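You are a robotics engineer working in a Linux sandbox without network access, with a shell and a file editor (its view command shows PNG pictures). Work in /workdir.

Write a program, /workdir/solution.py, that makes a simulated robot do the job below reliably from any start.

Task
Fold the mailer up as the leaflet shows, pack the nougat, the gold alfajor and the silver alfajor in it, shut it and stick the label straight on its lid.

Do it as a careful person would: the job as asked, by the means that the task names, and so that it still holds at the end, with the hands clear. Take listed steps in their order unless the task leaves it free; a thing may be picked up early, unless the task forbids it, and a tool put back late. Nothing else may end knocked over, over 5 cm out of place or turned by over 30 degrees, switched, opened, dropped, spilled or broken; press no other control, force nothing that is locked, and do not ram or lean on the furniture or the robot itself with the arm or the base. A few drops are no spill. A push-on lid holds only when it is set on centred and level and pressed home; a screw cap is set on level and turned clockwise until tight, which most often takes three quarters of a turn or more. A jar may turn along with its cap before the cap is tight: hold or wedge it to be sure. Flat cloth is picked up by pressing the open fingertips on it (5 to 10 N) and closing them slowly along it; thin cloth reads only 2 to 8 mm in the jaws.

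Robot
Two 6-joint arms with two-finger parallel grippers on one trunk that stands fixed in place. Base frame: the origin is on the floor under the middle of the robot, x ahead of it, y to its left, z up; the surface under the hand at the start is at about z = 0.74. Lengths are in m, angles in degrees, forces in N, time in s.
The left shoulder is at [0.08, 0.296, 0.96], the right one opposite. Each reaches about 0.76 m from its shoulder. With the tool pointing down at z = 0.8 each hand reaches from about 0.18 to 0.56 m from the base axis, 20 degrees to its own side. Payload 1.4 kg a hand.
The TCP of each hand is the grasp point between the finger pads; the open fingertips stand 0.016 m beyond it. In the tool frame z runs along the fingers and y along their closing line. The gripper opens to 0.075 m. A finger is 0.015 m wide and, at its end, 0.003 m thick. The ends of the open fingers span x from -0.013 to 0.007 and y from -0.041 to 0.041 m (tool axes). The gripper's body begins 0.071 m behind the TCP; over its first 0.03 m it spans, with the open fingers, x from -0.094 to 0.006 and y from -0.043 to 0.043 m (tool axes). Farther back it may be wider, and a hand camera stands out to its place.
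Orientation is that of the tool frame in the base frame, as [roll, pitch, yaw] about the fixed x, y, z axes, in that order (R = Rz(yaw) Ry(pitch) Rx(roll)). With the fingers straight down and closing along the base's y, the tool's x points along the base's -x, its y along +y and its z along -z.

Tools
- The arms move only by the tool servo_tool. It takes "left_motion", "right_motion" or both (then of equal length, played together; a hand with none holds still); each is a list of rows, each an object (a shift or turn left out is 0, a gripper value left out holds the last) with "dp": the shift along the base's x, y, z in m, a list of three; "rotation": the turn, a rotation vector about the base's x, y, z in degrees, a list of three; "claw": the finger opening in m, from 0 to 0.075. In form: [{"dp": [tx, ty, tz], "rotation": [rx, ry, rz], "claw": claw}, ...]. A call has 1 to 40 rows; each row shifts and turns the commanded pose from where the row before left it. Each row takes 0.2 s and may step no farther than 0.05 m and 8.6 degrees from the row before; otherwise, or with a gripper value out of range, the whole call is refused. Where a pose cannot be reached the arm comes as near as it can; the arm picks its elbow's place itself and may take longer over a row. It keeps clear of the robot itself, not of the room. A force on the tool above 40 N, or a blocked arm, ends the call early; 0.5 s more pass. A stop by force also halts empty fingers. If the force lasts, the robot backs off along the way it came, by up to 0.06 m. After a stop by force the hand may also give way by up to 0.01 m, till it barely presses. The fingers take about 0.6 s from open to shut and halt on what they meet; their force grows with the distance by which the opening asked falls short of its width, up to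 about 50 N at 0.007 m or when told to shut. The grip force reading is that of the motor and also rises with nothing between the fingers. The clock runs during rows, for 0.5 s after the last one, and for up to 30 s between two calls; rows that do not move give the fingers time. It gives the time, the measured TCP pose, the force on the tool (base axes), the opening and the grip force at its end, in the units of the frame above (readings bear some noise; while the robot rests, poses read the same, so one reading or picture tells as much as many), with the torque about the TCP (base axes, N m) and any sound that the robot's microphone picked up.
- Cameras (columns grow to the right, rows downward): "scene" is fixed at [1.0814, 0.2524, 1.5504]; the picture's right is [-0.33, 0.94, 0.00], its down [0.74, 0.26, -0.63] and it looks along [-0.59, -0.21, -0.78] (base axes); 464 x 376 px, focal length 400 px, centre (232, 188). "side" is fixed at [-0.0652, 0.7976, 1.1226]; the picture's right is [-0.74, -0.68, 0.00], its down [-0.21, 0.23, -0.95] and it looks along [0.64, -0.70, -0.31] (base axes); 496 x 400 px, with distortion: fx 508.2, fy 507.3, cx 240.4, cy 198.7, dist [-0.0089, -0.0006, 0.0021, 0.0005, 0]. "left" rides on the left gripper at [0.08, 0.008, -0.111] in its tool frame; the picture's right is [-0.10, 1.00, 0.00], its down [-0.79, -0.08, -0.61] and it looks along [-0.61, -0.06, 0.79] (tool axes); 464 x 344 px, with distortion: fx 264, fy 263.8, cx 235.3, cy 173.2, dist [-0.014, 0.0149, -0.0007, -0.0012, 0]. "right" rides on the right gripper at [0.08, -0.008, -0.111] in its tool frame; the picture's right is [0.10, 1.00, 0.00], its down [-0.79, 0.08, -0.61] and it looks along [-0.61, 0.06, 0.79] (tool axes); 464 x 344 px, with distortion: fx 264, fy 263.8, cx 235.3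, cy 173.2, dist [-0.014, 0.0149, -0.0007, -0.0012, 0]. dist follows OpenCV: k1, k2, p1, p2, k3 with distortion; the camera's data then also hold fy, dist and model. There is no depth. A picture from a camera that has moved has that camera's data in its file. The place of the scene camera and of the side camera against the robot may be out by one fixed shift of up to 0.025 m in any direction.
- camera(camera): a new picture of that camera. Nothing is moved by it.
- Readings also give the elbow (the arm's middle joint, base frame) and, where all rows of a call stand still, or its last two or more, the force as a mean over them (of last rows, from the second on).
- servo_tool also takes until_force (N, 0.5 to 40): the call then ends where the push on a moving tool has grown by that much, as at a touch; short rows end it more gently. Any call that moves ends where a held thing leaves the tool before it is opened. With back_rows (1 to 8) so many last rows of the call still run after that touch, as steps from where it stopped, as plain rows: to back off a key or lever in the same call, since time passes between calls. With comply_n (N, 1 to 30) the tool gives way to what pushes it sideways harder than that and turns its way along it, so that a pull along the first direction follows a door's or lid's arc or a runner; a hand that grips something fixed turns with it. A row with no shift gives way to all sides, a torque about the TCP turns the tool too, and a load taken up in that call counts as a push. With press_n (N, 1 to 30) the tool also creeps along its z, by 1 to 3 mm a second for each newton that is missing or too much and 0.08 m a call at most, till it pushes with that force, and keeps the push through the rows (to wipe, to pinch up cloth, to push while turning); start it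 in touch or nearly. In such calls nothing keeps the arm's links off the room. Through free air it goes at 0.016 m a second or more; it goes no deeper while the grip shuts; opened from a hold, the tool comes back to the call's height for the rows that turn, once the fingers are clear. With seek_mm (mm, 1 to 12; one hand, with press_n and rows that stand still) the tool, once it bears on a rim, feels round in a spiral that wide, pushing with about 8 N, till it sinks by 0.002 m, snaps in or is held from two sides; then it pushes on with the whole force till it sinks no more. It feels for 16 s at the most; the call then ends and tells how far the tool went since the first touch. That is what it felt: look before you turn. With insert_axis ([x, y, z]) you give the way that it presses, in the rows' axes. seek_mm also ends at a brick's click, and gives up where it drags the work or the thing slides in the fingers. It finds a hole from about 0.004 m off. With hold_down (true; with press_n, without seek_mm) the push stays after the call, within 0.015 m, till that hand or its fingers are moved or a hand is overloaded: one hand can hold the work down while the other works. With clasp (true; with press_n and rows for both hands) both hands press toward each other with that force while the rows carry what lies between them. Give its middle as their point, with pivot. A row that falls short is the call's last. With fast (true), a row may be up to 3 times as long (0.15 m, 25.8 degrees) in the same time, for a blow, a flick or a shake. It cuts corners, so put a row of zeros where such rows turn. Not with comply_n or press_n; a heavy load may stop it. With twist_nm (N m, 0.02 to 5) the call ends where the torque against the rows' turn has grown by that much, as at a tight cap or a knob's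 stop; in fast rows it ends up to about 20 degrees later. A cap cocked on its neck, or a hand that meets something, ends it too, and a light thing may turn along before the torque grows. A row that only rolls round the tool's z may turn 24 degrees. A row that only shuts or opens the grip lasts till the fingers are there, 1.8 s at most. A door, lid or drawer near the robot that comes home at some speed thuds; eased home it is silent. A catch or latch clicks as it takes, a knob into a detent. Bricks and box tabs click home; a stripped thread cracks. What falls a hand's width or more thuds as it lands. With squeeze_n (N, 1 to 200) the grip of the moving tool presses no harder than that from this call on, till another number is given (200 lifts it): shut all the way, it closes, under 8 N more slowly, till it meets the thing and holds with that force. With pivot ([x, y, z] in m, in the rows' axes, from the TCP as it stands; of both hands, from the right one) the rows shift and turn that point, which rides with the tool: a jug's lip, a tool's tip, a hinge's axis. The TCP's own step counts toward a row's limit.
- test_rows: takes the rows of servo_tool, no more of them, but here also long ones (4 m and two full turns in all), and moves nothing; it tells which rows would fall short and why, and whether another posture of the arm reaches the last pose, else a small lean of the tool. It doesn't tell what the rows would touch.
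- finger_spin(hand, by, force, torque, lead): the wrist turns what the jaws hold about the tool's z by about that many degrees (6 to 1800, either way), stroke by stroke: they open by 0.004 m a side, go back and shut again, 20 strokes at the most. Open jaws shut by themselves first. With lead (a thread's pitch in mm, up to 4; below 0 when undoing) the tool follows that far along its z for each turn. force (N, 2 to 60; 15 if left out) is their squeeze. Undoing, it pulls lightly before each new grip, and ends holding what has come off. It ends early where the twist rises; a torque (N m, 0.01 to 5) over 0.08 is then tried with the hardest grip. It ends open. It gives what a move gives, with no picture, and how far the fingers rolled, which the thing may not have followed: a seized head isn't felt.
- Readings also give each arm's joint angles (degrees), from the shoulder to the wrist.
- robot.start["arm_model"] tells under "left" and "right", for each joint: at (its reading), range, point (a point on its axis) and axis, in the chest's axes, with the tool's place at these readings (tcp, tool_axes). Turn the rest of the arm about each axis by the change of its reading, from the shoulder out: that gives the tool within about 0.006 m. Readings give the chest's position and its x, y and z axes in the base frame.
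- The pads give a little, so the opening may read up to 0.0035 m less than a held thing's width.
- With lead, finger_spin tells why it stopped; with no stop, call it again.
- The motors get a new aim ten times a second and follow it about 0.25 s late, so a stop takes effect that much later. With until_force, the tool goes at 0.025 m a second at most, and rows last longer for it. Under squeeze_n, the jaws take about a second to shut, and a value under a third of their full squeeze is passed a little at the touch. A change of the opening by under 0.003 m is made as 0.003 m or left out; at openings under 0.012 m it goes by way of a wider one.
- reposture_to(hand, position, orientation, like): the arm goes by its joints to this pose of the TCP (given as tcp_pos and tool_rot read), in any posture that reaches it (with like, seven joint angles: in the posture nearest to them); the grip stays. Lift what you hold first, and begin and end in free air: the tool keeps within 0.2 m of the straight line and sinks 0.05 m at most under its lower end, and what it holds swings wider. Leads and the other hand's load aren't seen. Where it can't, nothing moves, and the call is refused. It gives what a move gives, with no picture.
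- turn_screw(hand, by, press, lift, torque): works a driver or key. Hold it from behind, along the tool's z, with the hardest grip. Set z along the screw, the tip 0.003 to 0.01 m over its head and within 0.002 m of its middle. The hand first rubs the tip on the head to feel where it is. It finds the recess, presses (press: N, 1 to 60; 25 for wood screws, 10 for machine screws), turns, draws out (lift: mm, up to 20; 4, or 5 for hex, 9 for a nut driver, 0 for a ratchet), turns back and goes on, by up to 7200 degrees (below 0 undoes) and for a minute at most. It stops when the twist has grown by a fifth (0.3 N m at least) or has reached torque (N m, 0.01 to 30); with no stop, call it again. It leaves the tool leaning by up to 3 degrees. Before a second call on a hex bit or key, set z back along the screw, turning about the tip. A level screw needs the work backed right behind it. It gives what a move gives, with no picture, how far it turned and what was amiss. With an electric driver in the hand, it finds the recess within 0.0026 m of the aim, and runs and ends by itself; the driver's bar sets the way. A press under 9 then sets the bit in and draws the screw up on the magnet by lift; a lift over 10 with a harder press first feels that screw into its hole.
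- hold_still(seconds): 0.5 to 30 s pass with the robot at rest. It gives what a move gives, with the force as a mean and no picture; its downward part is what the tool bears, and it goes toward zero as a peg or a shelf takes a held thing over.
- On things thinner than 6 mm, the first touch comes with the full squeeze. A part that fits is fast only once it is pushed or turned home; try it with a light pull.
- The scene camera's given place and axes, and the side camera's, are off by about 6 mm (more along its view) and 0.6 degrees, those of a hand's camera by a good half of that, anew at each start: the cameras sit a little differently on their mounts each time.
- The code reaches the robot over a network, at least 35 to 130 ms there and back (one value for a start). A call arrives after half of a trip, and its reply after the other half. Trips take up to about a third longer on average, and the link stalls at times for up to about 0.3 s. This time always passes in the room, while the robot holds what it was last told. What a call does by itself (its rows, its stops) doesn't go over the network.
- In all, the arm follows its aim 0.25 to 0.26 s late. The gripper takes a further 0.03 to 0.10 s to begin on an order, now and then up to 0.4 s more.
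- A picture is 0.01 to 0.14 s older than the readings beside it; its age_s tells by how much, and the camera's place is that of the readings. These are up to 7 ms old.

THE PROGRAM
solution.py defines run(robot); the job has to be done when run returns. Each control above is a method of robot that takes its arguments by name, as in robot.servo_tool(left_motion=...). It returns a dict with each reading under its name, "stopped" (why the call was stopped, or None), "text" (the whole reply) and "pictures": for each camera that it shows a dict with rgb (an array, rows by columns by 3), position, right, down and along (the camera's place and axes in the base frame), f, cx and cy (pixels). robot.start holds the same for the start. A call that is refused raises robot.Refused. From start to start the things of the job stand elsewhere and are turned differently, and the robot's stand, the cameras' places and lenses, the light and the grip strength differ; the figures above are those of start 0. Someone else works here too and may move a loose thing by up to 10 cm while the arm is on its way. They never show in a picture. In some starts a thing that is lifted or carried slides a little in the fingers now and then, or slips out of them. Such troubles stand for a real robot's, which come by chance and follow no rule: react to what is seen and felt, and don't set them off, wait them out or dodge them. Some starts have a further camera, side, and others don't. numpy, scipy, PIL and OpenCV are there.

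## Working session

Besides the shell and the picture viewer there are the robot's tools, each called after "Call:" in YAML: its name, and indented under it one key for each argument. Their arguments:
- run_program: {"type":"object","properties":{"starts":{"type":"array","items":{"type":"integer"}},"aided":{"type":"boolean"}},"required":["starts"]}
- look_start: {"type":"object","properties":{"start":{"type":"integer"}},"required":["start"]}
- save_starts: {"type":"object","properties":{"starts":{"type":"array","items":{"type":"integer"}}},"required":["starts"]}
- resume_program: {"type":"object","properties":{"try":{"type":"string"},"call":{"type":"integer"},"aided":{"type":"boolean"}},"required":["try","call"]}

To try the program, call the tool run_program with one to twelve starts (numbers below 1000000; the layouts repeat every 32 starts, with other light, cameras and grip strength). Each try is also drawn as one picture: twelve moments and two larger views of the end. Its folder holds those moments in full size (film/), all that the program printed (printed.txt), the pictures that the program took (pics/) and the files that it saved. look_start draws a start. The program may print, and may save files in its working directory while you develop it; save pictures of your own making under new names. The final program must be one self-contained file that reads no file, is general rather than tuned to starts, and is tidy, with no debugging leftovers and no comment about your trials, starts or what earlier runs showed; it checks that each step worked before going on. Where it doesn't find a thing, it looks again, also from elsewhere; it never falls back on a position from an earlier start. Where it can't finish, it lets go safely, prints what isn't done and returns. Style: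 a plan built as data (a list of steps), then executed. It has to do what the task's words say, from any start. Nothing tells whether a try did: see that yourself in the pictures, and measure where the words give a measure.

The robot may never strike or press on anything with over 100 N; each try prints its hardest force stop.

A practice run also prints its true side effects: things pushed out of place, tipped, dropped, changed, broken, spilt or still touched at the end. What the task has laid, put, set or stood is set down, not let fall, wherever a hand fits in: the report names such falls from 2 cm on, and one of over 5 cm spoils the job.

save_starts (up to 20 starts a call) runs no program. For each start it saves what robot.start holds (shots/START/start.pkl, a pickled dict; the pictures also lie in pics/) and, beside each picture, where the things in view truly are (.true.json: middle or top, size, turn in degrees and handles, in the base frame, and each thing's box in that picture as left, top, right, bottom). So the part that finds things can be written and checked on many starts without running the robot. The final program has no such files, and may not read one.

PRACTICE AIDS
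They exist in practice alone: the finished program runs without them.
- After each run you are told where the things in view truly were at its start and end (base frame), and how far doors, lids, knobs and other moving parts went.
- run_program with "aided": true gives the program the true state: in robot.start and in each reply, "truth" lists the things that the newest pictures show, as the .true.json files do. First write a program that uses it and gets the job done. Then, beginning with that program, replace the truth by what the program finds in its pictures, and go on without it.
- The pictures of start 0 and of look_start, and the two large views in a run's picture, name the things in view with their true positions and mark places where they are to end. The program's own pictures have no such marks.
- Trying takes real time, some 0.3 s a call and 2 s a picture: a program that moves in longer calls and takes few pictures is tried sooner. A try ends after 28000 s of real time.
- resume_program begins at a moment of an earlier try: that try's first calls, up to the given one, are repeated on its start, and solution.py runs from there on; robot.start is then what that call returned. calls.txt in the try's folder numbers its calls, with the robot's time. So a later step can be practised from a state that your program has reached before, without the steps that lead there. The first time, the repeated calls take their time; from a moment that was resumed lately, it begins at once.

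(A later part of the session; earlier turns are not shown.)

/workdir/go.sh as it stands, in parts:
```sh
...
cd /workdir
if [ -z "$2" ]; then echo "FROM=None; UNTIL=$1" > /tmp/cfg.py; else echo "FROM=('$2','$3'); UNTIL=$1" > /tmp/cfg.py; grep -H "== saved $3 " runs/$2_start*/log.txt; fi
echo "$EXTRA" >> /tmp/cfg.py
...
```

Call:
run_program:
  starts: [1027,3,35,67,99,131,11,43]
  aided: true

```text
start 1027: the program ran to its end; ended at 459 s after 288 calls; force stops 0; side effects: none; picture: runs/084_start1027/film.png
truly, at the start (base frame, m): mailer middle [0.443, 0.083, 0.741], turned -103.0 degrees; nougat middle [0.612, 0.225, 0.748], turned 1.0 degrees; mailer inside top [0.447, 0.083, 0.743], turned -103.0 degrees; gold alfajor middle [0.45, -0.239, 0.749], turned -171.0 degrees; silver alfajor middle [0.558, -0.463, 0.749], turned 23.0 degrees; label middle [0.574, -0.336, 0.815], turned -83.0 degrees; mailer left front ear middle [0.38, 0.205, 0.741], turned to -0.0 degrees (shut 90.0, open 0.0); mailer left inner wall middle [0.489, 0.277, 0.741], turned to 0.0 degrees (shut 90.0, open 0.0); steel spout middle [0.391, -0.725, 0.764], turned -90.0 degrees; mailer left wall top middle [0.48, 0.239, 0.741], turned to 0.0 degrees (shut 90.0, open 0.0); mailer left outer wall middle [0.471, 0.2, 0.741], turned to -0.0 degrees (shut 90.0, open 0.0); soda charger middle [0.5, -0.705, 0.78], turned -90.0 degrees; mailer front wall middle [0.355, 0.104, 0.741], turned to -0.0 degrees (shut 90.0, open 0.0); red trigger middle [0.425, -0.795, 0.769], turned -90.0 degrees; white filler sleeve middle [0.5, -0.76, 0.779], turned -90.0 degrees; drying block middle [0.455, -0.76, 0.76], turned -90.0 degrees
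truly, at the end (base frame, m): mailer middle [0.429, 0.061, 0.742], turned -102.0 degrees; nougat middle [0.612, 0.225, 0.748], turned 1.0 degrees; mailer inside top [0.433, 0.06, 0.743], turned -102.0 degrees; gold alfajor middle [0.45, -0.239, 0.749], turned -171.0 degrees; silver alfajor middle [0.558, -0.463, 0.749], turned 23.0 degrees; label middle [0.574, -0.336, 0.815], turned -83.0 degrees; mailer left front ear middle [0.364, 0.181, 0.742], turned to 0.0 degrees (shut 90.0, open 0.0); mailer left inner wall middle [0.471, 0.255, 0.742], turned to 0.0 degrees (shut 90.0, open 0.0); mailer left wall top middle [0.462, 0.217, 0.742], turned to 0.0 degrees (shut 90.0, open 0.0); mailer left outer wall middle [0.454, 0.178, 0.742], turned to -0.0 degrees (shut 90.0, open 0.0); mailer right inner wall middle [0.387, -0.134, 0.742], turned to -0.0 degrees (shut 90.0, open 0.0); mailer front wall middle [0.341, 0.08, 0.741], turned to -0.0 degrees (shut 90.0, open 0.0); mailer right wall top middle [0.395, -0.096, 0.742], turned to -0.0 degrees (shut 90.0, open 0.0); label feeder middle [0.614, -0.331, 0.777], turned -83.0 degrees; mailer left back ear middle [0.538, 0.143, 0.742], turned to 0.1 degrees (shut 90.0, open 0.0); mailer right outer wall middle [0.403, -0.057, 0.742], turned to 0.1 degrees (shut 90.0, open 0.0)
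truly, parts that move: mailer left front ear turns from 90 (shut) to 0 (open) degrees: -0 at the start, -0 to -0 on the way, 0 at the end; mailer left inner wall turns from 90 (shut) to 0 (open) degrees: 0 at the start, 0 to 0 on the way, 0 at the end; mailer left wall top turns from 90 (shut) to 0 (open) degrees: 0 at the start, 0 to 0 on the way, 0 at the end; mailer left outer wall turns from 90 (shut) to 0 (open) degrees: -0 at the start, -0 to -0 on the way, -0 at the end; mailer front wall turns from 90 (shut) to 0 (open) degrees: -0 at the start, -0 to -0 on the way, -0 at the end; mailer right inner wall turns from 90 (shut) to 0 (open) degrees: 0 at the start, 0 to 0 on the way, -0 at the end; mailer right wall top turns from 90 (shut) to 0 (open) degrees: 0 at the start, 0 to 0 on the way, -0 at the end; mailer right outer wall turns from 90 (shut) to 0 (open) degrees: -0 at the start, -0 to 0.3 on the way, 0.1 at the end
reached 6 sim 459 real 712 cpu 28

start 3: the program ran to its end; ended at 481 s after 298 calls; force stops 0; side effects: none; picture: runs/084_start3/film.png
truly, at the start (base frame, m): mailer middle [0.443, 0.083, 0.741], turned -103.0 degrees; nougat middle [0.612, 0.225, 0.748], turned 1.0 degrees; mailer inside top [0.447, 0.083, 0.743], turned -103.0 degrees; gold alfajor middle [0.45, -0.239, 0.749], turned -171.0 degrees; silver alfajor middle [0.558, -0.463, 0.749], turned 23.0 degrees; label middle [0.574, -0.336, 0.815], turned -83.0 degrees; mailer right inner wall middle [0.396, -0.11, 0.741], turned to 0.0 degrees (shut 90.0, open 0.0); mailer right wall top middle [0.406, -0.072, 0.741], turned to 0.0 degrees (shut 90.0, open 0.0); mailer right outer wall middle [0.415, -0.033, 0.741], turned to -0.0 degrees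 (shut 90.0, open 0.0); mailer right front ear middle [0.332, 0.003, 0.741], turned to -0.0 degrees (shut 90.0, open 0.0); mailer left front ear middle [0.38, 0.205, 0.741], turned to -0.0 degrees (shut 90.0, open 0.0); mailer right back ear middle [0.505, -0.038, 0.741], turned to 0.0 degrees (shut 90.0, open 0.0); mailer left inner wall middle [0.489, 0.277, 0.741], turned to 0.0 degrees (shut 90.0, open 0.0); mailer left wall top middle [0.48, 0.239, 0.741], turned to 0.0 degrees (shut 90.0, open 0.0); label feeder middle [0.614, -0.331, 0.777], turned -83.0 degrees; mailer left outer wall middle [0.471, 0.2, 0.741], turned to -0.0 degrees (shut 90.0, open 0.0)
truly, at the end (base frame, m): mailer middle [0.421, 0.051, 0.742], turned -101.0 degrees; nougat middle [0.612, 0.225, 0.748], turned 1.0 degrees; mailer inside top [0.425, 0.05, 0.743], turned -101.0 degrees; gold alfajor middle [0.45, -0.239, 0.749], turned -171.0 degrees; silver alfajor middle [0.558, -0.463, 0.749], turned 23.0 degrees; label middle [0.574, -0.336, 0.815], turned -83.0 degrees; mailer left front ear middle [0.353, 0.169, 0.742], turned to 0.0 degrees (shut 90.0, open 0.0); mailer left inner wall middle [0.459, 0.246, 0.742], turned to 0.0 degrees (shut 90.0, open 0.0); mailer left wall top middle [0.451, 0.208, 0.742], turned to 0.0 degrees (shut 90.0, open 0.0); mailer right inner wall middle [0.384, -0.145, 0.742], turned to -0.0 degrees (shut 90.0, open 0.0); mailer left outer wall middle [0.444, 0.168, 0.742], turned to -0.0 degrees (shut 90.0, open 0.0); mailer right wall top middle [0.391, -0.106, 0.742], turned to -0.0 degrees (shut 90.0, open 0.0); mailer front wall middle [0.333, 0.067, 0.741], turned to -0.1 degrees (shut 90.0, open 0.0); label feeder middle [0.614, -0.331, 0.777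], turned -83.0 degrees; mailer right outer wall middle [0.399, -0.067, 0.742], turned to 0.1 degrees (shut 90.0, open 0.0); mailer left back ear middle [0.528, 0.136, 0.742], turned to 0.1 degrees (shut 90.0, open 0.0)
truly, parts that move: mailer right inner wall turns from 90 (shut) to 0 (open) degrees: 0 at the start, 0 to 0 on the way, -0 at the end; mailer right wall top turns from 90 (shut) to 0 (open) degrees: 0 at the start, 0 to 0 on the way, -0 at the end; mailer right outer wall turns from 90 (shut) to 0 (open) degrees: -0 at the start, -0 to 0.2 on the way, 0.1 at the end; mailer right front ear turns from 90 (shut) to 0 (open) degrees: -0 at the start, -0 to 0.1 on the way, 0.1 at the end; mailer left front ear turns from 90 (shut) to 0 (open) degrees: -0 at the start, -0 to -0 on the way, 0 at the end; mailer right back ear turns from 90 (shut) to 0 (open) degrees: 0 at the start, 0 to 23.1 on the way, 4.7 at the end; mailer left inner wall turns from 90 (shut) to 0 (open) degrees: 0 at the start, 0 to 0 on the way, 0 at the end; mailer left wall top turns from 90 (shut) to 0 (open) degrees: 0 at the start, 0 to 0 on the way, 0 at the end
reached 6 sim 481 real 731 cpu 28

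start 35: the program ran to its end; ended at 481 s after 292 calls; force stops 0; side effects: none; picture: runs/084_start35/film.png
truly, at the start (base frame, m): mailer middle [0.443, 0.083, 0.741], turned -103.0 degrees; nougat middle [0.612, 0.225, 0.748], turned 1.0 degrees; mailer inside top [0.447, 0.083, 0.743], turned -103.0 degrees; gold alfajor middle [0.45, -0.239, 0.749], turned -171.0 degrees; silver alfajor middle [0.558, -0.463, 0.749], turned 23.0 degrees; label middle [0.574, -0.336, 0.815], turned -83.0 degrees; mailer front wall middle [0.355, 0.104, 0.741], turned to -0.0 degrees (shut 90.0, open 0.0); mailer left front ear middle [0.38, 0.205, 0.741], turned to -0.0 degrees (shut 90.0, open 0.0); mailer right front ear middle [0.332, 0.003, 0.741], turned to -0.0 degrees (shut 90.0, open 0.0); mailer left outer wall middle [0.471, 0.2, 0.741], turned to -0.0 degrees (shut 90.0, open 0.0); mailer right outer wall middle [0.415, -0.033, 0.741], turned to -0.0 degrees (shut 90.0, open 0.0); mailer right inner wall middle [0.396, -0.11, 0.741], turned to 0.0 degrees (shut 90.0, open 0.0); mailer left wall top middle [0.48, 0.239, 0.741], turned to 0.0 degrees (shut 90.0, open 0.0); mailer right wall top middle [0.406, -0.072, 0.741], turned to 0.0 degrees (shut 90.0, open 0.0); mailer back wall middle [0.531, 0.062, 0.741], turned to -0.0 degrees (shut 90.0, open 0.0); mailer left inner wall middle [0.489, 0.277, 0.741], turned to 0.0 degrees (shut 90.0, open 0.0)
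truly, at the end (base frame, m): mailer middle [0.424, 0.05, 0.742], turned -103.0 degrees; nougat middle [0.612, 0.225, 0.748], turned 1.0 degrees; mailer inside top [0.428, 0.049, 0.743], turned -103.0 degrees; gold alfajor middle [0.45, -0.239, 0.749], turned -171.0 degrees; silver alfajor middle [0.558, -0.463, 0.749], turned 23.0 degrees; label middle [0.574, -0.336, 0.815], turned -83.0 degrees; mailer left front ear middle [0.36, 0.171, 0.742], turned to 0.0 degrees (shut 90.0, open 0.0); mailer left inner wall middle [0.467, 0.244, 0.742], turned to -0.0 degrees (shut 90.0, open 0.0); mailer left wall top middle [0.459, 0.206, 0.742], turned to 0.0 degrees (shut 90.0, open 0.0); mailer right inner wall middle [0.381, -0.145, 0.742], turned to -0.0 degrees (shut 90.0, open 0.0); mailer left outer wall middle [0.45, 0.167, 0.742], turned to -0.0 degrees (shut 90.0, open 0.0); mailer right wall top middle [0.389, -0.106, 0.742], turned to -0.0 degrees (shut 90.0, open 0.0); mailer front wall middle [0.336, 0.069, 0.742], turned to -0.0 degrees (shut 90.0, open 0.0); label feeder middle [0.614, -0.331, 0.777], turned -83.0 degrees; mailer right outer wall middle [0.398, -0.067, 0.742], turned to 0.1 degrees (shut 90.0, open 0.0); mailer right front ear middle [0.315, -0.032, 0.742], turned to 0.1 degrees (shut 90.0, open 0.0)
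truly, parts that move: mailer front wall turns from 90 (shut) to 0 (open) degrees: -0 at the start, -0.1 to -0 on the way, -0 at the end; mailer left front ear turns from 90 (shut) to 0 (open) degrees: -0 at the start, -0 to -0 on the way, 0 at the end; mailer right front ear turns from 90 (shut) to 0 (open) degrees: -0 at the start, -0 to 0.1 on the way, 0.1 at the end; mailer left outer wall turns from 90 (shut) to 0 (open) degrees: -0 at the start, -0 to -0 on the way, -0 at the end; mailer right outer wall turns from 90 (shut) to 0 (open) degrees: -0 at the start, -0 to 0.1 on the way, 0.1 at the end; mailer right inner wall turns from 90 (shut) to 0 (open) degrees: 0 at the start, 0 to 0 on the way, -0 at the end; mailer left wall top turns from 90 (shut) to 0 (open) degrees: 0 at the start, 0 to 0 on the way, 0 at the end; mailer right wall top turns from 90 (shut) to 0 (open) degrees: 0 at the start, 0 to 0 on the way, -0 at the end
reached 6 sim 481 real 679 cpu 29

start 67: the program ran to its end; ended at 436 s after 287 calls; force stops 0; side effects: none; picture: runs/084_start67/film.png
truly, at the start (base frame, m): mailer middle [0.443, 0.083, 0.741], turned -103.0 degrees; nougat middle [0.612, 0.225, 0.748], turned 1.0 degrees; mailer inside top [0.447, 0.083, 0.743], turned -103.0 degrees; gold alfajor middle [0.45, -0.239, 0.749], turned -171.0 degrees; silver alfajor middle [0.558, -0.463, 0.749], turned 23.0 degrees; label middle [0.574, -0.336, 0.815], turned -83.0 degrees; mailer front wall middle [0.355, 0.104, 0.741], turned to -0.0 degrees (shut 90.0, open 0.0); mailer right inner wall middle [0.396, -0.11, 0.741], turned to 0.0 degrees (shut 90.0, open 0.0); mailer right front ear middle [0.332, 0.003, 0.741], turned to -0.0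 degrees (shut 90.0, open 0.0); mailer left front ear middle [0.38, 0.205, 0.741], turned to -0.0 degrees (shut 90.0, open 0.0); mailer right wall top middle [0.406, -0.072, 0.741], turned to 0.0 degrees (shut 90.0, open 0.0); mailer right outer wall middle [0.415, -0.033, 0.741], turned to -0.0 degrees (shut 90.0, open 0.0); mailer left outer wall middle [0.471, 0.2, 0.741], turned to -0.0 degrees (shut 90.0, open 0.0); mailer left wall top middle [0.48, 0.239, 0.741], turned to 0.0 degrees (shut 90.0, open 0.0); mailer right back ear middle [0.505, -0.038, 0.741], turned to 0.0 degrees (shut 90.0, open 0.0); mailer back wall middle [0.531, 0.062, 0.741], turned to -0.0 degrees (shut 90.0, open 0.0)
truly, at the end (base frame, m): mailer middle [0.428, 0.055, 0.742], turned -102.0 degrees; nougat middle [0.612, 0.225, 0.748], turned 1.0 degrees; mailer inside top [0.432, 0.054, 0.743], turned -102.0 degrees; gold alfajor middle [0.45, -0.239, 0.749], turned -171.0 degrees; silver alfajor middle [0.558, -0.463, 0.749], turned 23.0 degrees; label middle [0.574, -0.336, 0.815], turned -83.0 degrees; mailer left front ear middle [0.362, 0.175, 0.742], turned to 0.0 degrees (shut 90.0, open 0.0); mailer left inner wall middle [0.469, 0.25, 0.742], turned to 0.0 degrees (shut 90.0, open 0.0); mailer left wall top middle [0.461, 0.212, 0.742], turned to 0.0 degrees (shut 90.0, open 0.0); mailer left outer wall middle [0.453, 0.173, 0.742], turned to -0.0 degrees (shut 90.0, open 0.0); mailer right inner wall middle [0.387, -0.14, 0.742], turned to -0.0 degrees (shut 90.0, open 0.0); mailer front wall middle [0.34, 0.074, 0.741], turned to -0.0 degrees (shut 90.0, open 0.0); mailer right wall top middle [0.395, -0.101, 0.742], turned to -0.0 degrees (shut 90.0, open 0.0); label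 feeder middle [0.614, -0.331, 0.777], turned -83.0 degrees; mailer right outer wall middle [0.403, -0.062, 0.742], turned to 0.0 degrees (shut 90.0, open 0.0); mailer left back ear middle [0.537, 0.139, 0.742], turned to 0.0 degrees (shut 90.0, open 0.0)
truly, parts that move: mailer front wall turns from 90 (shut) to 0 (open) degrees: -0 at the start, -0 to -0 on the way, -0 at the end; mailer right inner wall turns from 90 (shut) to 0 (open) degrees: 0 at the start, 0 to 0 on the way, -0 at the end; mailer right front ear turns from 90 (shut) to 0 (open) degrees: -0 at the start, -0 to 0.1 on the way, 0.1 at the end; mailer left front ear turns from 90 (shut) to 0 (open) degrees: -0 at the start, -0 to -0 on the way, 0 at the end; mailer right wall top turns from 90 (shut) to 0 (open) degrees: 0 at the start, 0 to 0 on the way, -0 at the end; mailer right outer wall turns from 90 (shut) to 0 (open) degrees: -0 at the start, -0 to 0.2 on the way, 0 at the end; mailer left outer wall turns from 90 (shut) to 0 (open) degrees: -0 at the start, -0 to -0 on the way, -0 at the end; mailer left wall top turns from 90 (shut) to 0 (open) degrees: 0 at the start, 0 to 0 on the way, 0 at the end
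reached 6 sim 436 real 616 cpu 29

start 99: the program ran to its end; ended at 468 s after 285 calls; force stops 0; side effects: none; picture: runs/084_start99/film.png
truly, at the start (base frame, m): mailer middle [0.443, 0.083, 0.741], turned -103.0 degrees; nougat middle [0.612, 0.225, 0.748], turned 1.0 degrees; mailer inside top [0.447, 0.083, 0.743], turned -103.0 degrees; gold alfajor middle [0.45, -0.239, 0.749], turned -171.0 degrees; silver alfajor middle [0.558, -0.463, 0.749], turned 23.0 degrees; label middle [0.574, -0.336, 0.815], turned -83.0 degrees; mailer right inner wall middle [0.396, -0.11, 0.741], turned to 0.0 degrees (shut 90.0, open 0.0); mailer left inner wall middle [0.489, 0.277, 0.741], turned to 0.0 degrees (shut 90.0, open 0.0); mailer right wall top middle [0.406, -0.072, 0.741], turned to 0.0 degrees (shut 90.0, open 0.0); mailer right front ear middle [0.332, 0.003, 0.741], turned to -0.0 degrees (shut 90.0, open 0.0); mailer left wall top middle [0.48, 0.239, 0.741], turned to 0.0 degrees (shut 90.0, open 0.0); mailer right outer wall middle [0.415, -0.033, 0.741], turned to -0.0 degrees (shut 90.0, open 0.0); mailer left front ear middle [0.38, 0.205, 0.741], turned to -0.0 degrees (shut 90.0, open 0.0); mailer left outer wall middle [0.471, 0.2, 0.741], turned to -0.0 degrees (shut 90.0, open 0.0); mailer right back ear middle [0.505, -0.038, 0.741], turned to 0.0 degrees (shut 90.0, open 0.0); mailer front wall middle [0.355, 0.104, 0.741], turned to -0.0 degrees (shut 90.0, open 0.0)
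truly, at the end (base frame, m): mailer middle [0.425, 0.062, 0.742], turned -101.0 degrees; nougat middle [0.612, 0.225, 0.748], turned 1.0 degrees; mailer inside top [0.429, 0.061, 0.743], turned -101.0 degrees; gold alfajor middle [0.45, -0.239, 0.749], turned -171.0 degrees; silver alfajor middle [0.558, -0.463, 0.749], turned 23.0 degrees; label middle [0.574, -0.336, 0.815], turned -83.0 degrees; mailer left front ear middle [0.359, 0.181, 0.742], turned to 0.0 degrees (shut 90.0, open 0.0); mailer left inner wall middle [0.465, 0.257, 0.742], turned to 0.0 degrees (shut 90.0, open 0.0); mailer left wall top middle [0.457, 0.218, 0.742], turned to 0.0 degrees (shut 90.0, open 0.0); mailer left outer wall middle [0.449, 0.179, 0.742], turned to -0.0 degrees (shut 90.0, open 0.0); mailer right inner wall middle [0.386, -0.133, 0.742], turned to -0.0 degrees (shut 90.0, open 0.0); mailer front wall middle [0.337, 0.08, 0.741], turned to -0.0 degrees (shut 90.0, open 0.0); mailer right wall top middle [0.394, -0.095, 0.742], turned to -0.0 degrees (shut 90.0, open 0.0); label feeder middle [0.614, -0.331, 0.777], turned -83.0 degrees; mailer left back ear middle [0.533, 0.146, 0.742], turned to 0.1 degrees (shut 90.0, open 0.0); mailer right outer wall middle [0.402, -0.056, 0.742], turned to 0.1 degrees (shut 90.0, open 0.0)
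truly, parts that move: mailer right inner wall turns from 90 (shut) to 0 (open) degrees: 0 at the start, 0 to 0 on the way, -0 at the end; mailer left inner wall turns from 90 (shut) to 0 (open) degrees: 0 at the start, 0 to 0 on the way, 0 at the end; mailer right wall top turns from 90 (shut) to 0 (open) degrees: 0 at the start, 0 to 0 on the way, -0 at the end; mailer right front ear turns from 90 (shut) to 0 (open) degrees: -0 at the start, -0 to 0.1 on the way, 0.1 at the end; mailer left wall top turns from 90 (shut) to 0 (open) degrees: 0 at the start, 0 to 0 on the way, 0 at the end; mailer right outer wall turns from 90 (shut) to 0 (open) degrees: -0 at the start, -0 to 0.2 on the way, 0.1 at the end; mailer left front ear turns from 90 (shut) to 0 (open) degrees: -0 at the start, -0 to -0 on the way, 0 at the end; mailer left outer wall turns from 90 (shut) to 0 (open) degrees: -0 at the start, -0 to -0 on the way, -0 at the end
reached 6 sim 467 real 721 cpu 29

start 131: the program ran to its end; ended at 441 s after 286 calls; force stops 0; side effects: none; picture: runs/084_start131/film.png
truly, at the start (base frame, m): mailer middle [0.443, 0.083, 0.741], turned -103.0 degrees; nougat middle [0.612, 0.225, 0.748], turned 1.0 degrees; mailer inside top [0.447, 0.083, 0.743], turned -103.0 degrees; gold alfajor middle [0.45, -0.239, 0.749], turned -171.0 degrees; silver alfajor middle [0.558, -0.463, 0.749], turned 23.0 degrees; label middle [0.574, -0.336, 0.815], turned -83.0 degrees; mailer right inner wall middle [0.396, -0.11, 0.741], turned to 0.0 degrees (shut 90.0, open 0.0); mailer right wall top middle [0.406, -0.072, 0.741], turned to 0.0 degrees (shut 90.0, open 0.0); mailer left front ear middle [0.38, 0.205, 0.741], turned to -0.0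 degrees (shut 90.0, open 0.0); mailer right outer wall middle [0.415, -0.033, 0.741], turned to -0.0 degrees (shut 90.0, open 0.0); mailer left inner wall middle [0.489, 0.277, 0.741], turned to 0.0 degrees (shut 90.0, open 0.0); mailer right front ear middle [0.332, 0.003, 0.741], turned to -0.0 degrees (shut 90.0, open 0.0); mailer left wall top middle [0.48, 0.239, 0.741], turned to 0.0 degrees (shut 90.0, open 0.0); mailer right back ear middle [0.505, -0.038, 0.741], turned to 0.0 degrees (shut 90.0, open 0.0); mailer left outer wall middle [0.471, 0.2, 0.741], turned to -0.0 degrees (shut 90.0, open 0.0); label feeder middle [0.614, -0.331, 0.777], turned -83.0 degrees
truly, at the end (base frame, m): mailer middle [0.42, 0.055, 0.742], turned -101.0 degrees; nougat middle [0.612, 0.225, 0.748], turned 1.0 degrees; mailer inside top [0.424, 0.054, 0.743], turned -101.0 degrees; gold alfajor middle [0.45, -0.239, 0.749], turned -171.0 degrees; silver alfajor middle [0.558, -0.463, 0.749], turned 23.0 degrees; label middle [0.574, -0.336, 0.815], turned -83.0 degrees; mailer left front ear middle [0.352, 0.174, 0.742], turned to 0.1 degrees (shut 90.0, open 0.0); mailer left inner wall middle [0.457, 0.251, 0.742], turned to 0.0 degrees (shut 90.0, open 0.0); mailer left wall top middle [0.45, 0.212, 0.742], turned to 0.0 degrees (shut 90.0, open 0.0); mailer left outer wall middle [0.443, 0.173, 0.742], turned to -0.0 degrees (shut 90.0, open 0.0); mailer right inner wall middle [0.383, -0.141, 0.742], turned to -0.0 degrees (shut 90.0, open 0.0); mailer right wall top middle [0.39, -0.102, 0.742], turned to -0.0 degrees (shut 90.0, open 0.0); mailer front wall middle [0.332, 0.072, 0.741], turned to -0.0 degrees (shut 90.0, open 0.0); label feeder middle [0.614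, -0.331, 0.777], turned -83.0 degrees; mailer right outer wall middle [0.398, -0.063, 0.742], turned to 0.1 degrees (shut 90.0, open 0.0); mailer left back ear middle [0.527, 0.14, 0.742], turned to 0.0 degrees (shut 90.0, open 0.0)
truly, parts that move: mailer right inner wall turns from 90 (shut) to 0 (open) degrees: 0 at the start, 0 to 0 on the way, -0 at the end; mailer right wall top turns from 90 (shut) to 0 (open) degrees: 0 at the start, 0 to 0 on the way, -0 at the end; mailer left front ear turns from 90 (shut) to 0 (open) degrees: -0 at the start, -0 to 0.1 on the way, 0.1 at the end; mailer right outer wall turns from 90 (shut) to 0 (open) degrees: -0 at the start, -0 to 0.2 on the way, 0.1 at the end; mailer left inner wall turns from 90 (shut) to 0 (open) degrees: 0 at the start, 0 to 0 on the way, 0 at the end; mailer right front ear turns from 90 (shut) to 0 (open) degrees: -0 at the start, -0 to 0.2 on the way, 0.2 at the end; mailer left wall top turns from 90 (shut) to 0 (open) degrees: 0 at the start, 0 to 0 on the way, 0 at the end; mailer right back ear turns from 90 (shut) to 0 (open) degrees: 0 at the start, -0.1 to 23.5 on the way, 4.9 at the end
reached 6 sim 441 real 633 cpu 28

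start 11: the program ran to its end; ended at 521 s after 336 calls; force stops 0; side effects: none; picture: runs/084_start11/film.png
truly, at the start (base frame, m): mailer middle [0.356, -0.028, 0.741], turned -77.0 degrees; nougat middle [0.56, 0.235, 0.748], turned 66.0 degrees; mailer inside top [0.36, -0.027, 0.743], turned -77.0 degrees; gold alfajor middle [0.24, -0.184, 0.749], turned -53.0 degrees; silver alfajor middle [0.288, -0.279, 0.749], turned 40.0 degrees; label middle [0.423, -0.317, 0.815], turned -81.0 degrees; mailer right inner wall middle [0.403, -0.222, 0.741], turned to -0.0 degrees (shut 90.0, open 0.0); mailer right wall top middle [0.394, -0.184, 0.742], turned to -0.0 degrees (shut 90.0, open 0.0); mailer right front ear middle [0.294, -0.15, 0.741], turned to -0.0 degrees (shut 90.0, open 0.0); mailer left front ear middle [0.246, 0.052, 0.741], turned to -0.0 degrees (shut 90.0, open 0.0); mailer right outer wall middle [0.384, -0.145, 0.741], turned to 0.0 degrees (shut 90.0, open 0.0); mailer left outer wall middle [0.329, 0.089, 0.741], turned to 0.0 degrees (shut 90.0, open 0.0); label feeder middle [0.463, -0.311, 0.777], turned -81.0 degrees; mailer front wall middle [0.269, -0.049, 0.741], turned to 0.0 degrees (shut 90.0, open 0.0); mailer left wall top middle [0.319, 0.127, 0.741], turned to 0.0 degrees (shut 90.0, open 0.0); mailer left inner wall middle [0.31, 0.165, 0.741], turned to 0.0 degrees (shut 90.0, open 0.0)
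truly, at the end (base frame, m): mailer middle [0.399, 0.073, 0.742], turned -100.0 degrees; nougat middle [0.566, 0.242, 0.748], turned 66.0 degrees; mailer inside top [0.402, 0.072, 0.743], turned -100.0 degrees; gold alfajor middle [0.24, -0.184, 0.749], turned -53.0 degrees; silver alfajor middle [0.288, -0.279, 0.749], turned 40.0 degrees; label middle [0.423, -0.317, 0.815], turned -81.0 degrees; mailer left inner wall middle [0.435, 0.268, 0.742], turned to -0.0 degrees (shut 90.0, open 0.0); mailer left front ear middle [0.33, 0.191, 0.742], turned to 0.1 degrees (shut 90.0, open 0.0); label feeder middle [0.463, -0.311, 0.777], turned -81.0 degrees; mailer left wall top middle [0.427, 0.23, 0.742], turned to 0.0 degrees (shut 90.0, open 0.0); mailer left outer wall middle [0.42, 0.191, 0.742], turned to -0.0 degrees (shut 90.0, open 0.0); mailer front wall middle [0.31, 0.089, 0.742], turned to 0.0 degrees (shut 90.0, open 0.0); mailer right inner wall middle [0.362, -0.123, 0.742], turned to -0.0 degrees (shut 90.0, open 0.0); mailer left back ear middle [0.505, 0.159, 0.742], turned to 0.3 degrees (shut 90.0, open 0.0); mailer right wall top middle [0.37, -0.085, 0.742], turned to -0.0 degrees (shut 90.0, open 0.0); mailer right outer wall middle [0.377, -0.045, 0.742], turned to 0.1 degrees (shut 90.0, open 0.0)
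truly, parts that move: mailer right inner wall turns from 90 (shut) to 0 (open) degrees: -0 at the start, -0 to -0 on the way, -0 at the end; mailer right wall top turns from 90 (shut) to 0 (open) degrees: -0 at the start, -0 to -0 on the way, -0 at the end; mailer right front ear turns from 90 (shut) to 0 (open) degrees: -0 at the start, -0 to 0.3 on the way, 0.2 at the end; mailer left front ear turns from 90 (shut) to 0 (open) degrees: -0 at the start, -0 to 0.1 on the way, 0.1 at the end; mailer right outer wall turns from 90 (shut) to 0 (open) degrees: 0 at the start, 0 to 0.2 on the way, 0.1 at the end; mailer left outer wall turns from 90 (shut) to 0 (open) degrees: 0 at the start, 0 to 0 on the way, -0 at the end; mailer front wall turns from 90 (shut) to 0 (open) degrees: 0 at the start, 0 to 0.1 on the way, 0 at the end; mailer left wall top turns from 90 (shut) to 0 (open) degrees: 0 at the start, 0 to 0 on the way, 0 at the end
reached 6 sim 520 real 806 cpu 34

start 43: the program ran to its end; ended at 496 s after 310 calls; force stops 0; side effects: none; picture: runs/084_start43/film.png
truly, at the start (base frame, m): mailer middle [0.356, -0.028, 0.741], turned -77.0 degrees; nougat middle [0.56, 0.235, 0.748], turned 66.0 degrees; mailer inside top [0.36, -0.027, 0.743], turned -77.0 degrees; gold alfajor middle [0.24, -0.184, 0.749], turned -53.0 degrees; silver alfajor middle [0.288, -0.279, 0.749], turned 40.0 degrees; label middle [0.423, -0.317, 0.815], turned -81.0 degrees; label feeder middle [0.463, -0.311, 0.777], turned -81.0 degrees; mailer right inner wall middle [0.403, -0.222, 0.741], turned to -0.0 degrees (shut 90.0, open 0.0); mailer right wall top middle [0.394, -0.184, 0.742], turned to -0.0 degrees (shut 90.0, open 0.0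); mailer right outer wall middle [0.384, -0.145, 0.741], turned to 0.0 degrees (shut 90.0, open 0.0); mailer right front ear middle [0.294, -0.15, 0.741], turned to -0.0 degrees (shut 90.0, open 0.0); mailer left front ear middle [0.246, 0.052, 0.741], turned to -0.0 degrees (shut 90.0, open 0.0); mailer left outer wall middle [0.329, 0.089, 0.741], turned to 0.0 degrees (shut 90.0, open 0.0); mailer left wall top middle [0.319, 0.127, 0.741], turned to 0.0 degrees (shut 90.0, open 0.0); mailer front wall middle [0.269, -0.049, 0.741], turned to 0.0 degrees (shut 90.0, open 0.0); mailer left inner wall middle [0.31, 0.165, 0.741], turned to 0.0 degrees (shut 90.0, open 0.0)
truly, at the end (base frame, m): mailer middle [0.406, 0.054, 0.742], turned -98.0 degrees; nougat middle [0.56, 0.235, 0.748], turned 66.0 degrees; mailer inside top [0.41, 0.054, 0.743], turned -98.0 degrees; gold alfajor middle [0.24, -0.184, 0.749], turned -53.0 degrees; silver alfajor middle [0.288, -0.279, 0.749], turned 40.0 degrees; label middle [0.423, -0.317, 0.815], turned -81.0 degrees; label feeder middle [0.463, -0.311, 0.777], turned -81.0 degrees; mailer left inner wall middle [0.433, 0.252, 0.742], turned to 0.0 degrees (shut 90.0, open 0.0); mailer left front ear middle [0.332, 0.169, 0.742], turned to 0.0 degrees (shut 90.0, open 0.0); mailer left wall top middle [0.428, 0.213, 0.741], turned to 0.0 degrees (shut 90.0, open 0.0); mailer left outer wall middle [0.422, 0.173, 0.742], turned to -0.0 degrees (shut 90.0, open 0.0); mailer right inner wall middle [0.379, -0.143, 0.742], turned to -0.0 degrees (shut 90.0, open 0.0); mailer right wall top middle [0.384, -0.104, 0.742], turned to -0.0 degrees (shut 90.0, open 0.0); mailer front wall middle [0.317, 0.067, 0.742], turned to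 0.0 degrees (shut 90.0, open 0.0); mailer left back ear middle [0.508, 0.145, 0.742], turned to 0.1 degrees (shut 90.0, open 0.0); mailer right outer wall middle [0.39, -0.065, 0.742], turned to 0.0 degrees (shut 90.0, open 0.0)
truly, parts that move: mailer right inner wall turns from 90 (shut) to 0 (open) degrees: -0 at the start, -0 to -0 on the way, -0 at the end; mailer right wall top turns from 90 (shut) to 0 (open) degrees: -0 at the start, -0 to -0 on the way, -0 at the end; mailer right outer wall turns from 90 (shut) to 0 (open) degrees: 0 at the start, 0 to 0.1 on the way, 0 at the end; mailer right front ear turns from 90 (shut) to 0 (open) degrees: -0 at the start, -0 to 0.1 on the way, 0.1 at the end; mailer left front ear turns from 90 (shut) to 0 (open) degrees: -0 at the start, -0 to -0 on the way, 0 at the end; mailer left outer wall turns from 90 (shut) to 0 (open) degrees: 0 at the start, 0 to 0 on the way, -0 at the end; mailer left wall top turns from 90 (shut) to 0 (open) degrees: 0 at the start, 0 to 0 on the way, 0 at the end; mailer front wall turns from 90 (shut) to 0 (open) degrees: 0 at the start, 0 to 0.1 on the way, 0 at the end
reached 6 sim 496 real 704 cpu 32
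```

```bash
cd /workdir; grep RESULT runs/084_start*/log.txt | sed 's#runs/084_##; s#/log.txt##' | head -150
```

```text
start1027:RESULT 2 1.2 0.0432 0.0432 [-0.3 -0.8 -0.5]
start1027:RESULT 7 1.2 0.0503 0.0498 [-1.8 -0.5  0.3]
start1027:RESULT 12 1.2 0.048 0.0445 [-1.  -0.1  0. ]
start1027:RESULT 2 -0.7 0.051 0.045 [-0.5  0.8  0.2]
start1027:RESULT 7 -0.7 0.0535 0.0525 [-0.2 -0.1 -0.1]
start1027:RESULT 12 -0.7 0.0505 0.05 [-0.5  0.8  0. ]
start1027:RESULT 2 2.8 0.04 0 [-0.4  0.2 -0.1]
start1027:RESULT 7 2.8 0.0447 0.0423 [-1.8 -0.8  0.3]
start1027:RESULT 12 2.8 0.0385 0 [-0.7  0.1 -0.2]
start1027:RESULT 2 0.3 0.0517 0.0425 [-1.1 -0.5 -0.2]
start1027:RESULT 7 0.3 0.0512 0.0475 [-1.1 -0.2 -0.3]
start1027:RESULT 12 0.3 0.0515 0.0457 [-1.1 -0.4  0.1]
start1027:RESULT 2 -1.6 0.054 0.0452 [-0.2  0.3 -0.2]
start1027:RESULT 7 -1.6 0.0515 0.051 [-0.4  0.6  0.1]
start1027:RESULT 12 -1.6 0.0515 0.0505 [-0.5  0.7  0.3]
start1027:RESULT 2 2.0 0.0447 0.0395 [-1.5 -0.6 -0.4]
start1027:RESULT 7 2.0 0.0452 0.045 [-1.7 -0.9  0. ]
start1027:RESULT 12 2.0 0.0455 0.0455 [-1.3 -0.5  0.1]
start11:RESULT 2 1.2 0.0463 0.0442 [-0.6  0.1 -0.1]
start11:RESULT 7 1.2 0.0459 0.0458 [-0.8  0.4  0.1]
start11:RESULT 12 1.2 0.0395 0 [-0.8  0.3  0.2]
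start11:RESULT 2 -0.7 0.0503 0.0497 [-0.6  0.6 -0.1]
start11:RESULT 7 -0.7 0.054 0.053 [-0.5  0.5 -0.1]
start11:RESULT 12 -0.7 0.0532 0.0459 [-0.6  0.5  0.1]
start11:RESULT 2 2.8 0.0419 0.0416 [-0.7  0.3  0.1]
start11:RESULT 7 2.8 0.0413 0 [-0.9  0.2  0.2]
start11:RESULT 12 2.8 0.0415 0 [-1.1 -0.  -0.1]
start11:RESULT 2 0.3 0.0512 0.0475 [-0.8  0.3  0.1]
start11:RESULT 7 0.3 0.0529 0.0472 [-1.2  1.   0.2]
start11:RESULT 12 0.3 0.0493 0.0461 [-0.7  0.5  0.5]
start11:RESULT 2 -1.6 0.0547 0.0468 [-0.7  0.4  0. ]
start11:RESULT 7 -1.6 0.0549 0.0465 [-0.2  0.9 -0.1]
start11:RESULT 12 -1.6 0.0536 0.0502 [-0.3  0.9 -0. ]
start11:RESULT 2 2.0 0.046 0.0455 [-0.9  0.2 -0.1]
start11:RESULT 7 2.0 0.0449 0.0449 [-0.7  0.2 -0.2]
start11:RESULT 12 2.0 0.0449 0.0449 [-0.9  0.5 -0.1]
start131:RESULT 2 1.2 0.0452 0.0452 [-0.8  0.4  0.1]
start131:RESULT 7 1.2 0.0486 0.0479 [-1.1 -0.1  0.1]
start131:RESULT 12 1.2 0.0422 0.0422 [-0.6  0.3  0.1]
start131:RESULT 2 -0.7 0.0547 0.0459 [-0.3 -0.2  0.2]
start131:RESULT 7 -0.7 0.0517 0.0479 [-0.3  0.4  0.1]
start131:RESULT 12 -0.7 0.0517 0.051 [-0.4  0.6 -0. ]
start131:RESULT 2 2.8 0.0401 0 [-0.8  0.4  0. ]
start131:RESULT 7 2.8 0.0391 0 [-0.7 -0.1  0. ]
start131:RESULT 12 2.8 0.0408 0 [-0.7  0.4  0.1]
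start131:RESULT 2 0.3 0.0486 0.0452 [-0.4  0.4 -0.1]
start131:RESULT 7 0.3 0.052 0.0459 [-0.7  0.1  0.2]
start131:RESULT 12 0.3 0.0493 0.0486 [-1.   0.3  0.3]
start131:RESULT 2 -1.6 0.0537 0.0462 [-0.5  0.2 -0.3]
start131:RESULT 7 -1.6 0.0547 0.0456 [ 0.2  0.5 -0.1]
start131:RESULT 12 -1.6 0.0564 0.0462 [-0.1  0.2  0. ]
start131:RESULT 2 2.0 0.0486 0.0452 [-1.6 -0.4  0.1]
start131:RESULT 7 2.0 0.0384 0 [-0.6  0.2 -0. ]
start131:RESULT 12 2.0 0.0445 0.0442 [-0.8 -0.3  0.1]
start3:RESULT 2 1.2 0.0453 0.0422 [-0.1 -0.6 -0.1]
start3:RESULT 7 1.2 0.0493 0.0488 [-1.8  1.  -0.1]
start3:RESULT 12 1.2 0.0493 0.0486 [-1.8  1.4  0.2]
start3:RESULT 2 -0.7 0.0436 0.0433 [-0.4  0.3  0.1]
start3:RESULT 7 -0.7 0.0497 0.0493 [-0.4  0.4  0.1]
start3:RESULT 12 -0.7 0.0515 0.0455 [-0.6  0.8 -0.1]
start3:RESULT 2 2.8 0.0451 0.0451 [-1.5 -0.6 -0.4]
start3:RESULT 7 2.8 0.0403 0 [-0.8  0.6 -0.2]
start3:RESULT 12 2.8 0.0449 0.0449 [-1.5 -0.5  0.1]
start3:RESULT 2 0.3 0.0497 0.0455 [-1.   0.3 -0.2]
start3:RESULT 7 0.3 0.0548 0.0469 [-0.9 -0.1  0.2]
start3:RESULT 12 0.3 0.0519 0.0482 [-0.7  0.7 -0.1]
start3:RESULT 2 -1.6 0.051 0.0392 [-0.3 -0.  -0.2]
start3:RESULT 7 -1.6 0.0541 0.0471 [-0.4  0.5 -0. ]
start3:RESULT 12 -1.6 0.0539 0.0464 [-0.3  0.5  0.2]
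start3:RESULT 2 2.0 0.0466 0.046 [-1.6 -0.7 -0.2]
start3:RESULT 7 2.0 0.0488 0.0482 [-1.8 -0.5  0. ]
start3:RESULT 12 2.0 0.0427 0.0427 [-0.5  0.3  0.1]
start35:RESULT 2 1.2 0.0412 0 [-0.7  0.4  0.2]
start35:RESULT 7 1.2 0.0519 0.0513 [-1.9 -0.5 -0.1]
start35:RESULT 12 1.2 0.0485 0.0454 [-0.6  0.3 -0. ]
start35:RESULT 2 -0.7 0.0547 0.0509 [-0.3 -0.4  0.3]
start35:RESULT 7 -0.7 0.0566 0.0532 [-0.2  0.1 -0.1]
start35:RESULT 12 -0.7 0.0547 0.0374 [-0.4  0.4  0.3]
start35:RESULT 2 2.8 0.0441 0.0435 [-1.4 -0.4 -0.2]
start35:RESULT 7 2.8 0.0414 0 [-1.   1.4 -0.1]
start35:RESULT 12 2.8 0.0475 0.0428 [-2.4 -0.4  0.1]
start35:RESULT 2 0.3 0.0494 0.0414 [-0.3 -0.1  0.3]
start35:RESULT 7 0.3 0.0543 0.0502 [-1.1  0.   0.3]
start35:RESULT 12 0.3 0.0507 0.0498 [-1.2  0.2 -0.1]
start35:RESULT 2 -1.6 0.0545 0.0475 [-0.4  0.3  0. ]
start35:RESULT 7 -1.6 0.054 0.05 [-0.5  0.2  0.4]
start35:RESULT 12 -1.6 0.054 0.0502 [-0.2  0.4 -0.1]
start35:RESULT 2 2.0 0.0462 0.0448 [-1.7 -0.2 -0.3]
start35:RESULT 7 2.0 0.045 0.0448 [-0.4  0.  -0. ]
start35:RESULT 12 2.0 0.0492 0.0465 [-2.2 -0.8  0.2]
start43:RESULT 2 1.2 0.0494 0.0486 [-2. -0. -0.]
start43:RESULT 7 1.2 0.0451 0.0448 [-0.8  0.6  0. ]
start43:RESULT 12 1.2 0.0518 0.0513 [-1.8 -0.2  0.2]
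start43:RESULT 2 -0.7 0.0505 0.0397 [-1.   0.2 -0.1]
start43:RESULT 7 -0.7 0.0543 0.0532 [-0.7  0.2 -0.1]
start43:RESULT 12 -0.7 0.0524 0.0516 [-0.7  0.6 -0.1]
start43:RESULT 2 2.8 0.044 0.044 [-1.7 -0.3 -0.2]
start43:RESULT 7 2.8 0.0402 0 [-0.8  0.2  0.2]
start43:RESULT 12 2.8 0.0392 0 [-0.8  0.2  0.5]
start43:RESULT 2 0.3 0.0505 0.0451 [-1.6 -0.2 -0.1]
start43:RESULT 7 0.3 0.0527 0.047 [-0.8  0.3 -0.1]
start43:RESULT 12 0.3 0.0524 0.0491 [-0.9  0.6 -0.2]
start43:RESULT 2 -1.6 0.0518 0.0464 [-0.6  0.3 -0. ]
start43:RESULT 7 -1.6 0.0494 0.0464 [-0.6  1.1 -0.1]
start43:RESULT 12 -1.6 0.054 0.0467 [ 0.   1.  -0.2]
start43:RESULT 2 2.0 0.0443 0.0443 [-0.5  0.  -0. ]
start43:RESULT 7 2.0 0.0392 0 [-0.8  0.3  0.3]
start43:RESULT 12 2.0 0.0446 0.0443 [-0.6  0.   0.3]
start67:RESULT 2 1.2 0.0436 0.0432 [-0.7  0.7 -0.1]
start67:RESULT 7 1.2 0.0436 0.0432 [-0.8  0.4  0.2]
start67:RESULT 12 1.2 0.0426 0.0426 [-0.7  0.6 -0.1]
start67:RESULT 2 -0.7 0.0515 0.0479 [-0.6  0.6 -0.2]
start67:RESULT 7 -0.7 0.0525 0.0373 [-0.3  0.4 -0.1]
start67:RESULT 12 -0.7 0.0525 0.0488 [-0.4  0.8 -0.1]
start67:RESULT 2 2.8 0.0459 0.0393 [-2.5 -0.2  0.3]
start67:RESULT 7 2.8 0.038 0 [-0.2 -0.   0.1]
start67:RESULT 12 2.8 0.0383 0 [-0.7  0.4  0.2]
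start67:RESULT 2 0.3 0.0512 0.0439 [-0.8  0.6 -0.6]
start67:RESULT 7 0.3 0.0462 0.0459 [-0.6  0.3  0.4]
start67:RESULT 12 0.3 0.0512 0.0455 [-0.9  0.2  0.2]
start67:RESULT 2 -1.6 0.0492 0.0462 [-0.6  0.7  0. ]
start67:RESULT 7 -1.6 0.0521 0.0455 [-0.2  0.5 -0.1]
start67:RESULT 12 -1.6 0.0512 0.0452 [-0.5  0.5  0.1]
start67:RESULT 2 2.0 0.0419 0.0373 [-0.7  0.4  0.2]
start67:RESULT 7 2.0 0.0406 0 [-0.5  0.3  0.2]
start67:RESULT 12 2.0 0.0413 0 [-0.5  0.3  0.2]
start99:RESULT 2 1.2 0.0519 0.0374 [-1.6 -0.4 -0.1]
start99:RESULT 7 1.2 0.0534 0.0394 [-1.7 -0.5  0.3]
start99:RESULT 12 1.2 0.0523 0.0456 [-2.  -0.3  0.1]
start99:RESULT 2 -0.7 0.0546 0.0394 [-0.4  0.1 -0.1]
start99:RESULT 7 -0.7 0.0538 0.053 [-0.4  0.7  0.1]
start99:RESULT 12 -0.7 0.0526 0.0523 [-0.4  0.2 -0.1]
start99:RESULT 2 2.8 0.0449 0.0374 [-1.4 -0.3 -0.3]
start99:RESULT 7 2.8 0.0406 0 [-0.5  0.3 -0.3]
start99:RESULT 12 2.8 0.0398 0 [-0.6  0.2  0.1]
start99:RESULT 2 0.3 0.0523 0.046 [-1.1 -0.  -0.1]
start99:RESULT 7 0.3 0.0519 0.0456 [-1.1 -0.2 -0.2]
start99:RESULT 12 0.3 0.0484 0.0456 [-0.8  0.5  0.3]
start99:RESULT 2 -1.6 0.0569 0.0464 [-0.2 -0.4  0. ]
start99:RESULT 7 -1.6 0.0538 0.0452 [-0.4  0.3  0.3]
start99:RESULT 12 -1.6 0.0538 0.0452 [-0.1  0.6  0. ]
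start99:RESULT 2 2.0 0.046 0.0456 [-1.4 -0.6 -0.2]
start99:RESULT 7 2.0 0.0484 0.0476 [-1.8 -0.6  0. ]
start99:RESULT 12 2.0 0.041 0 [-0.4  0.2  0.1]
```

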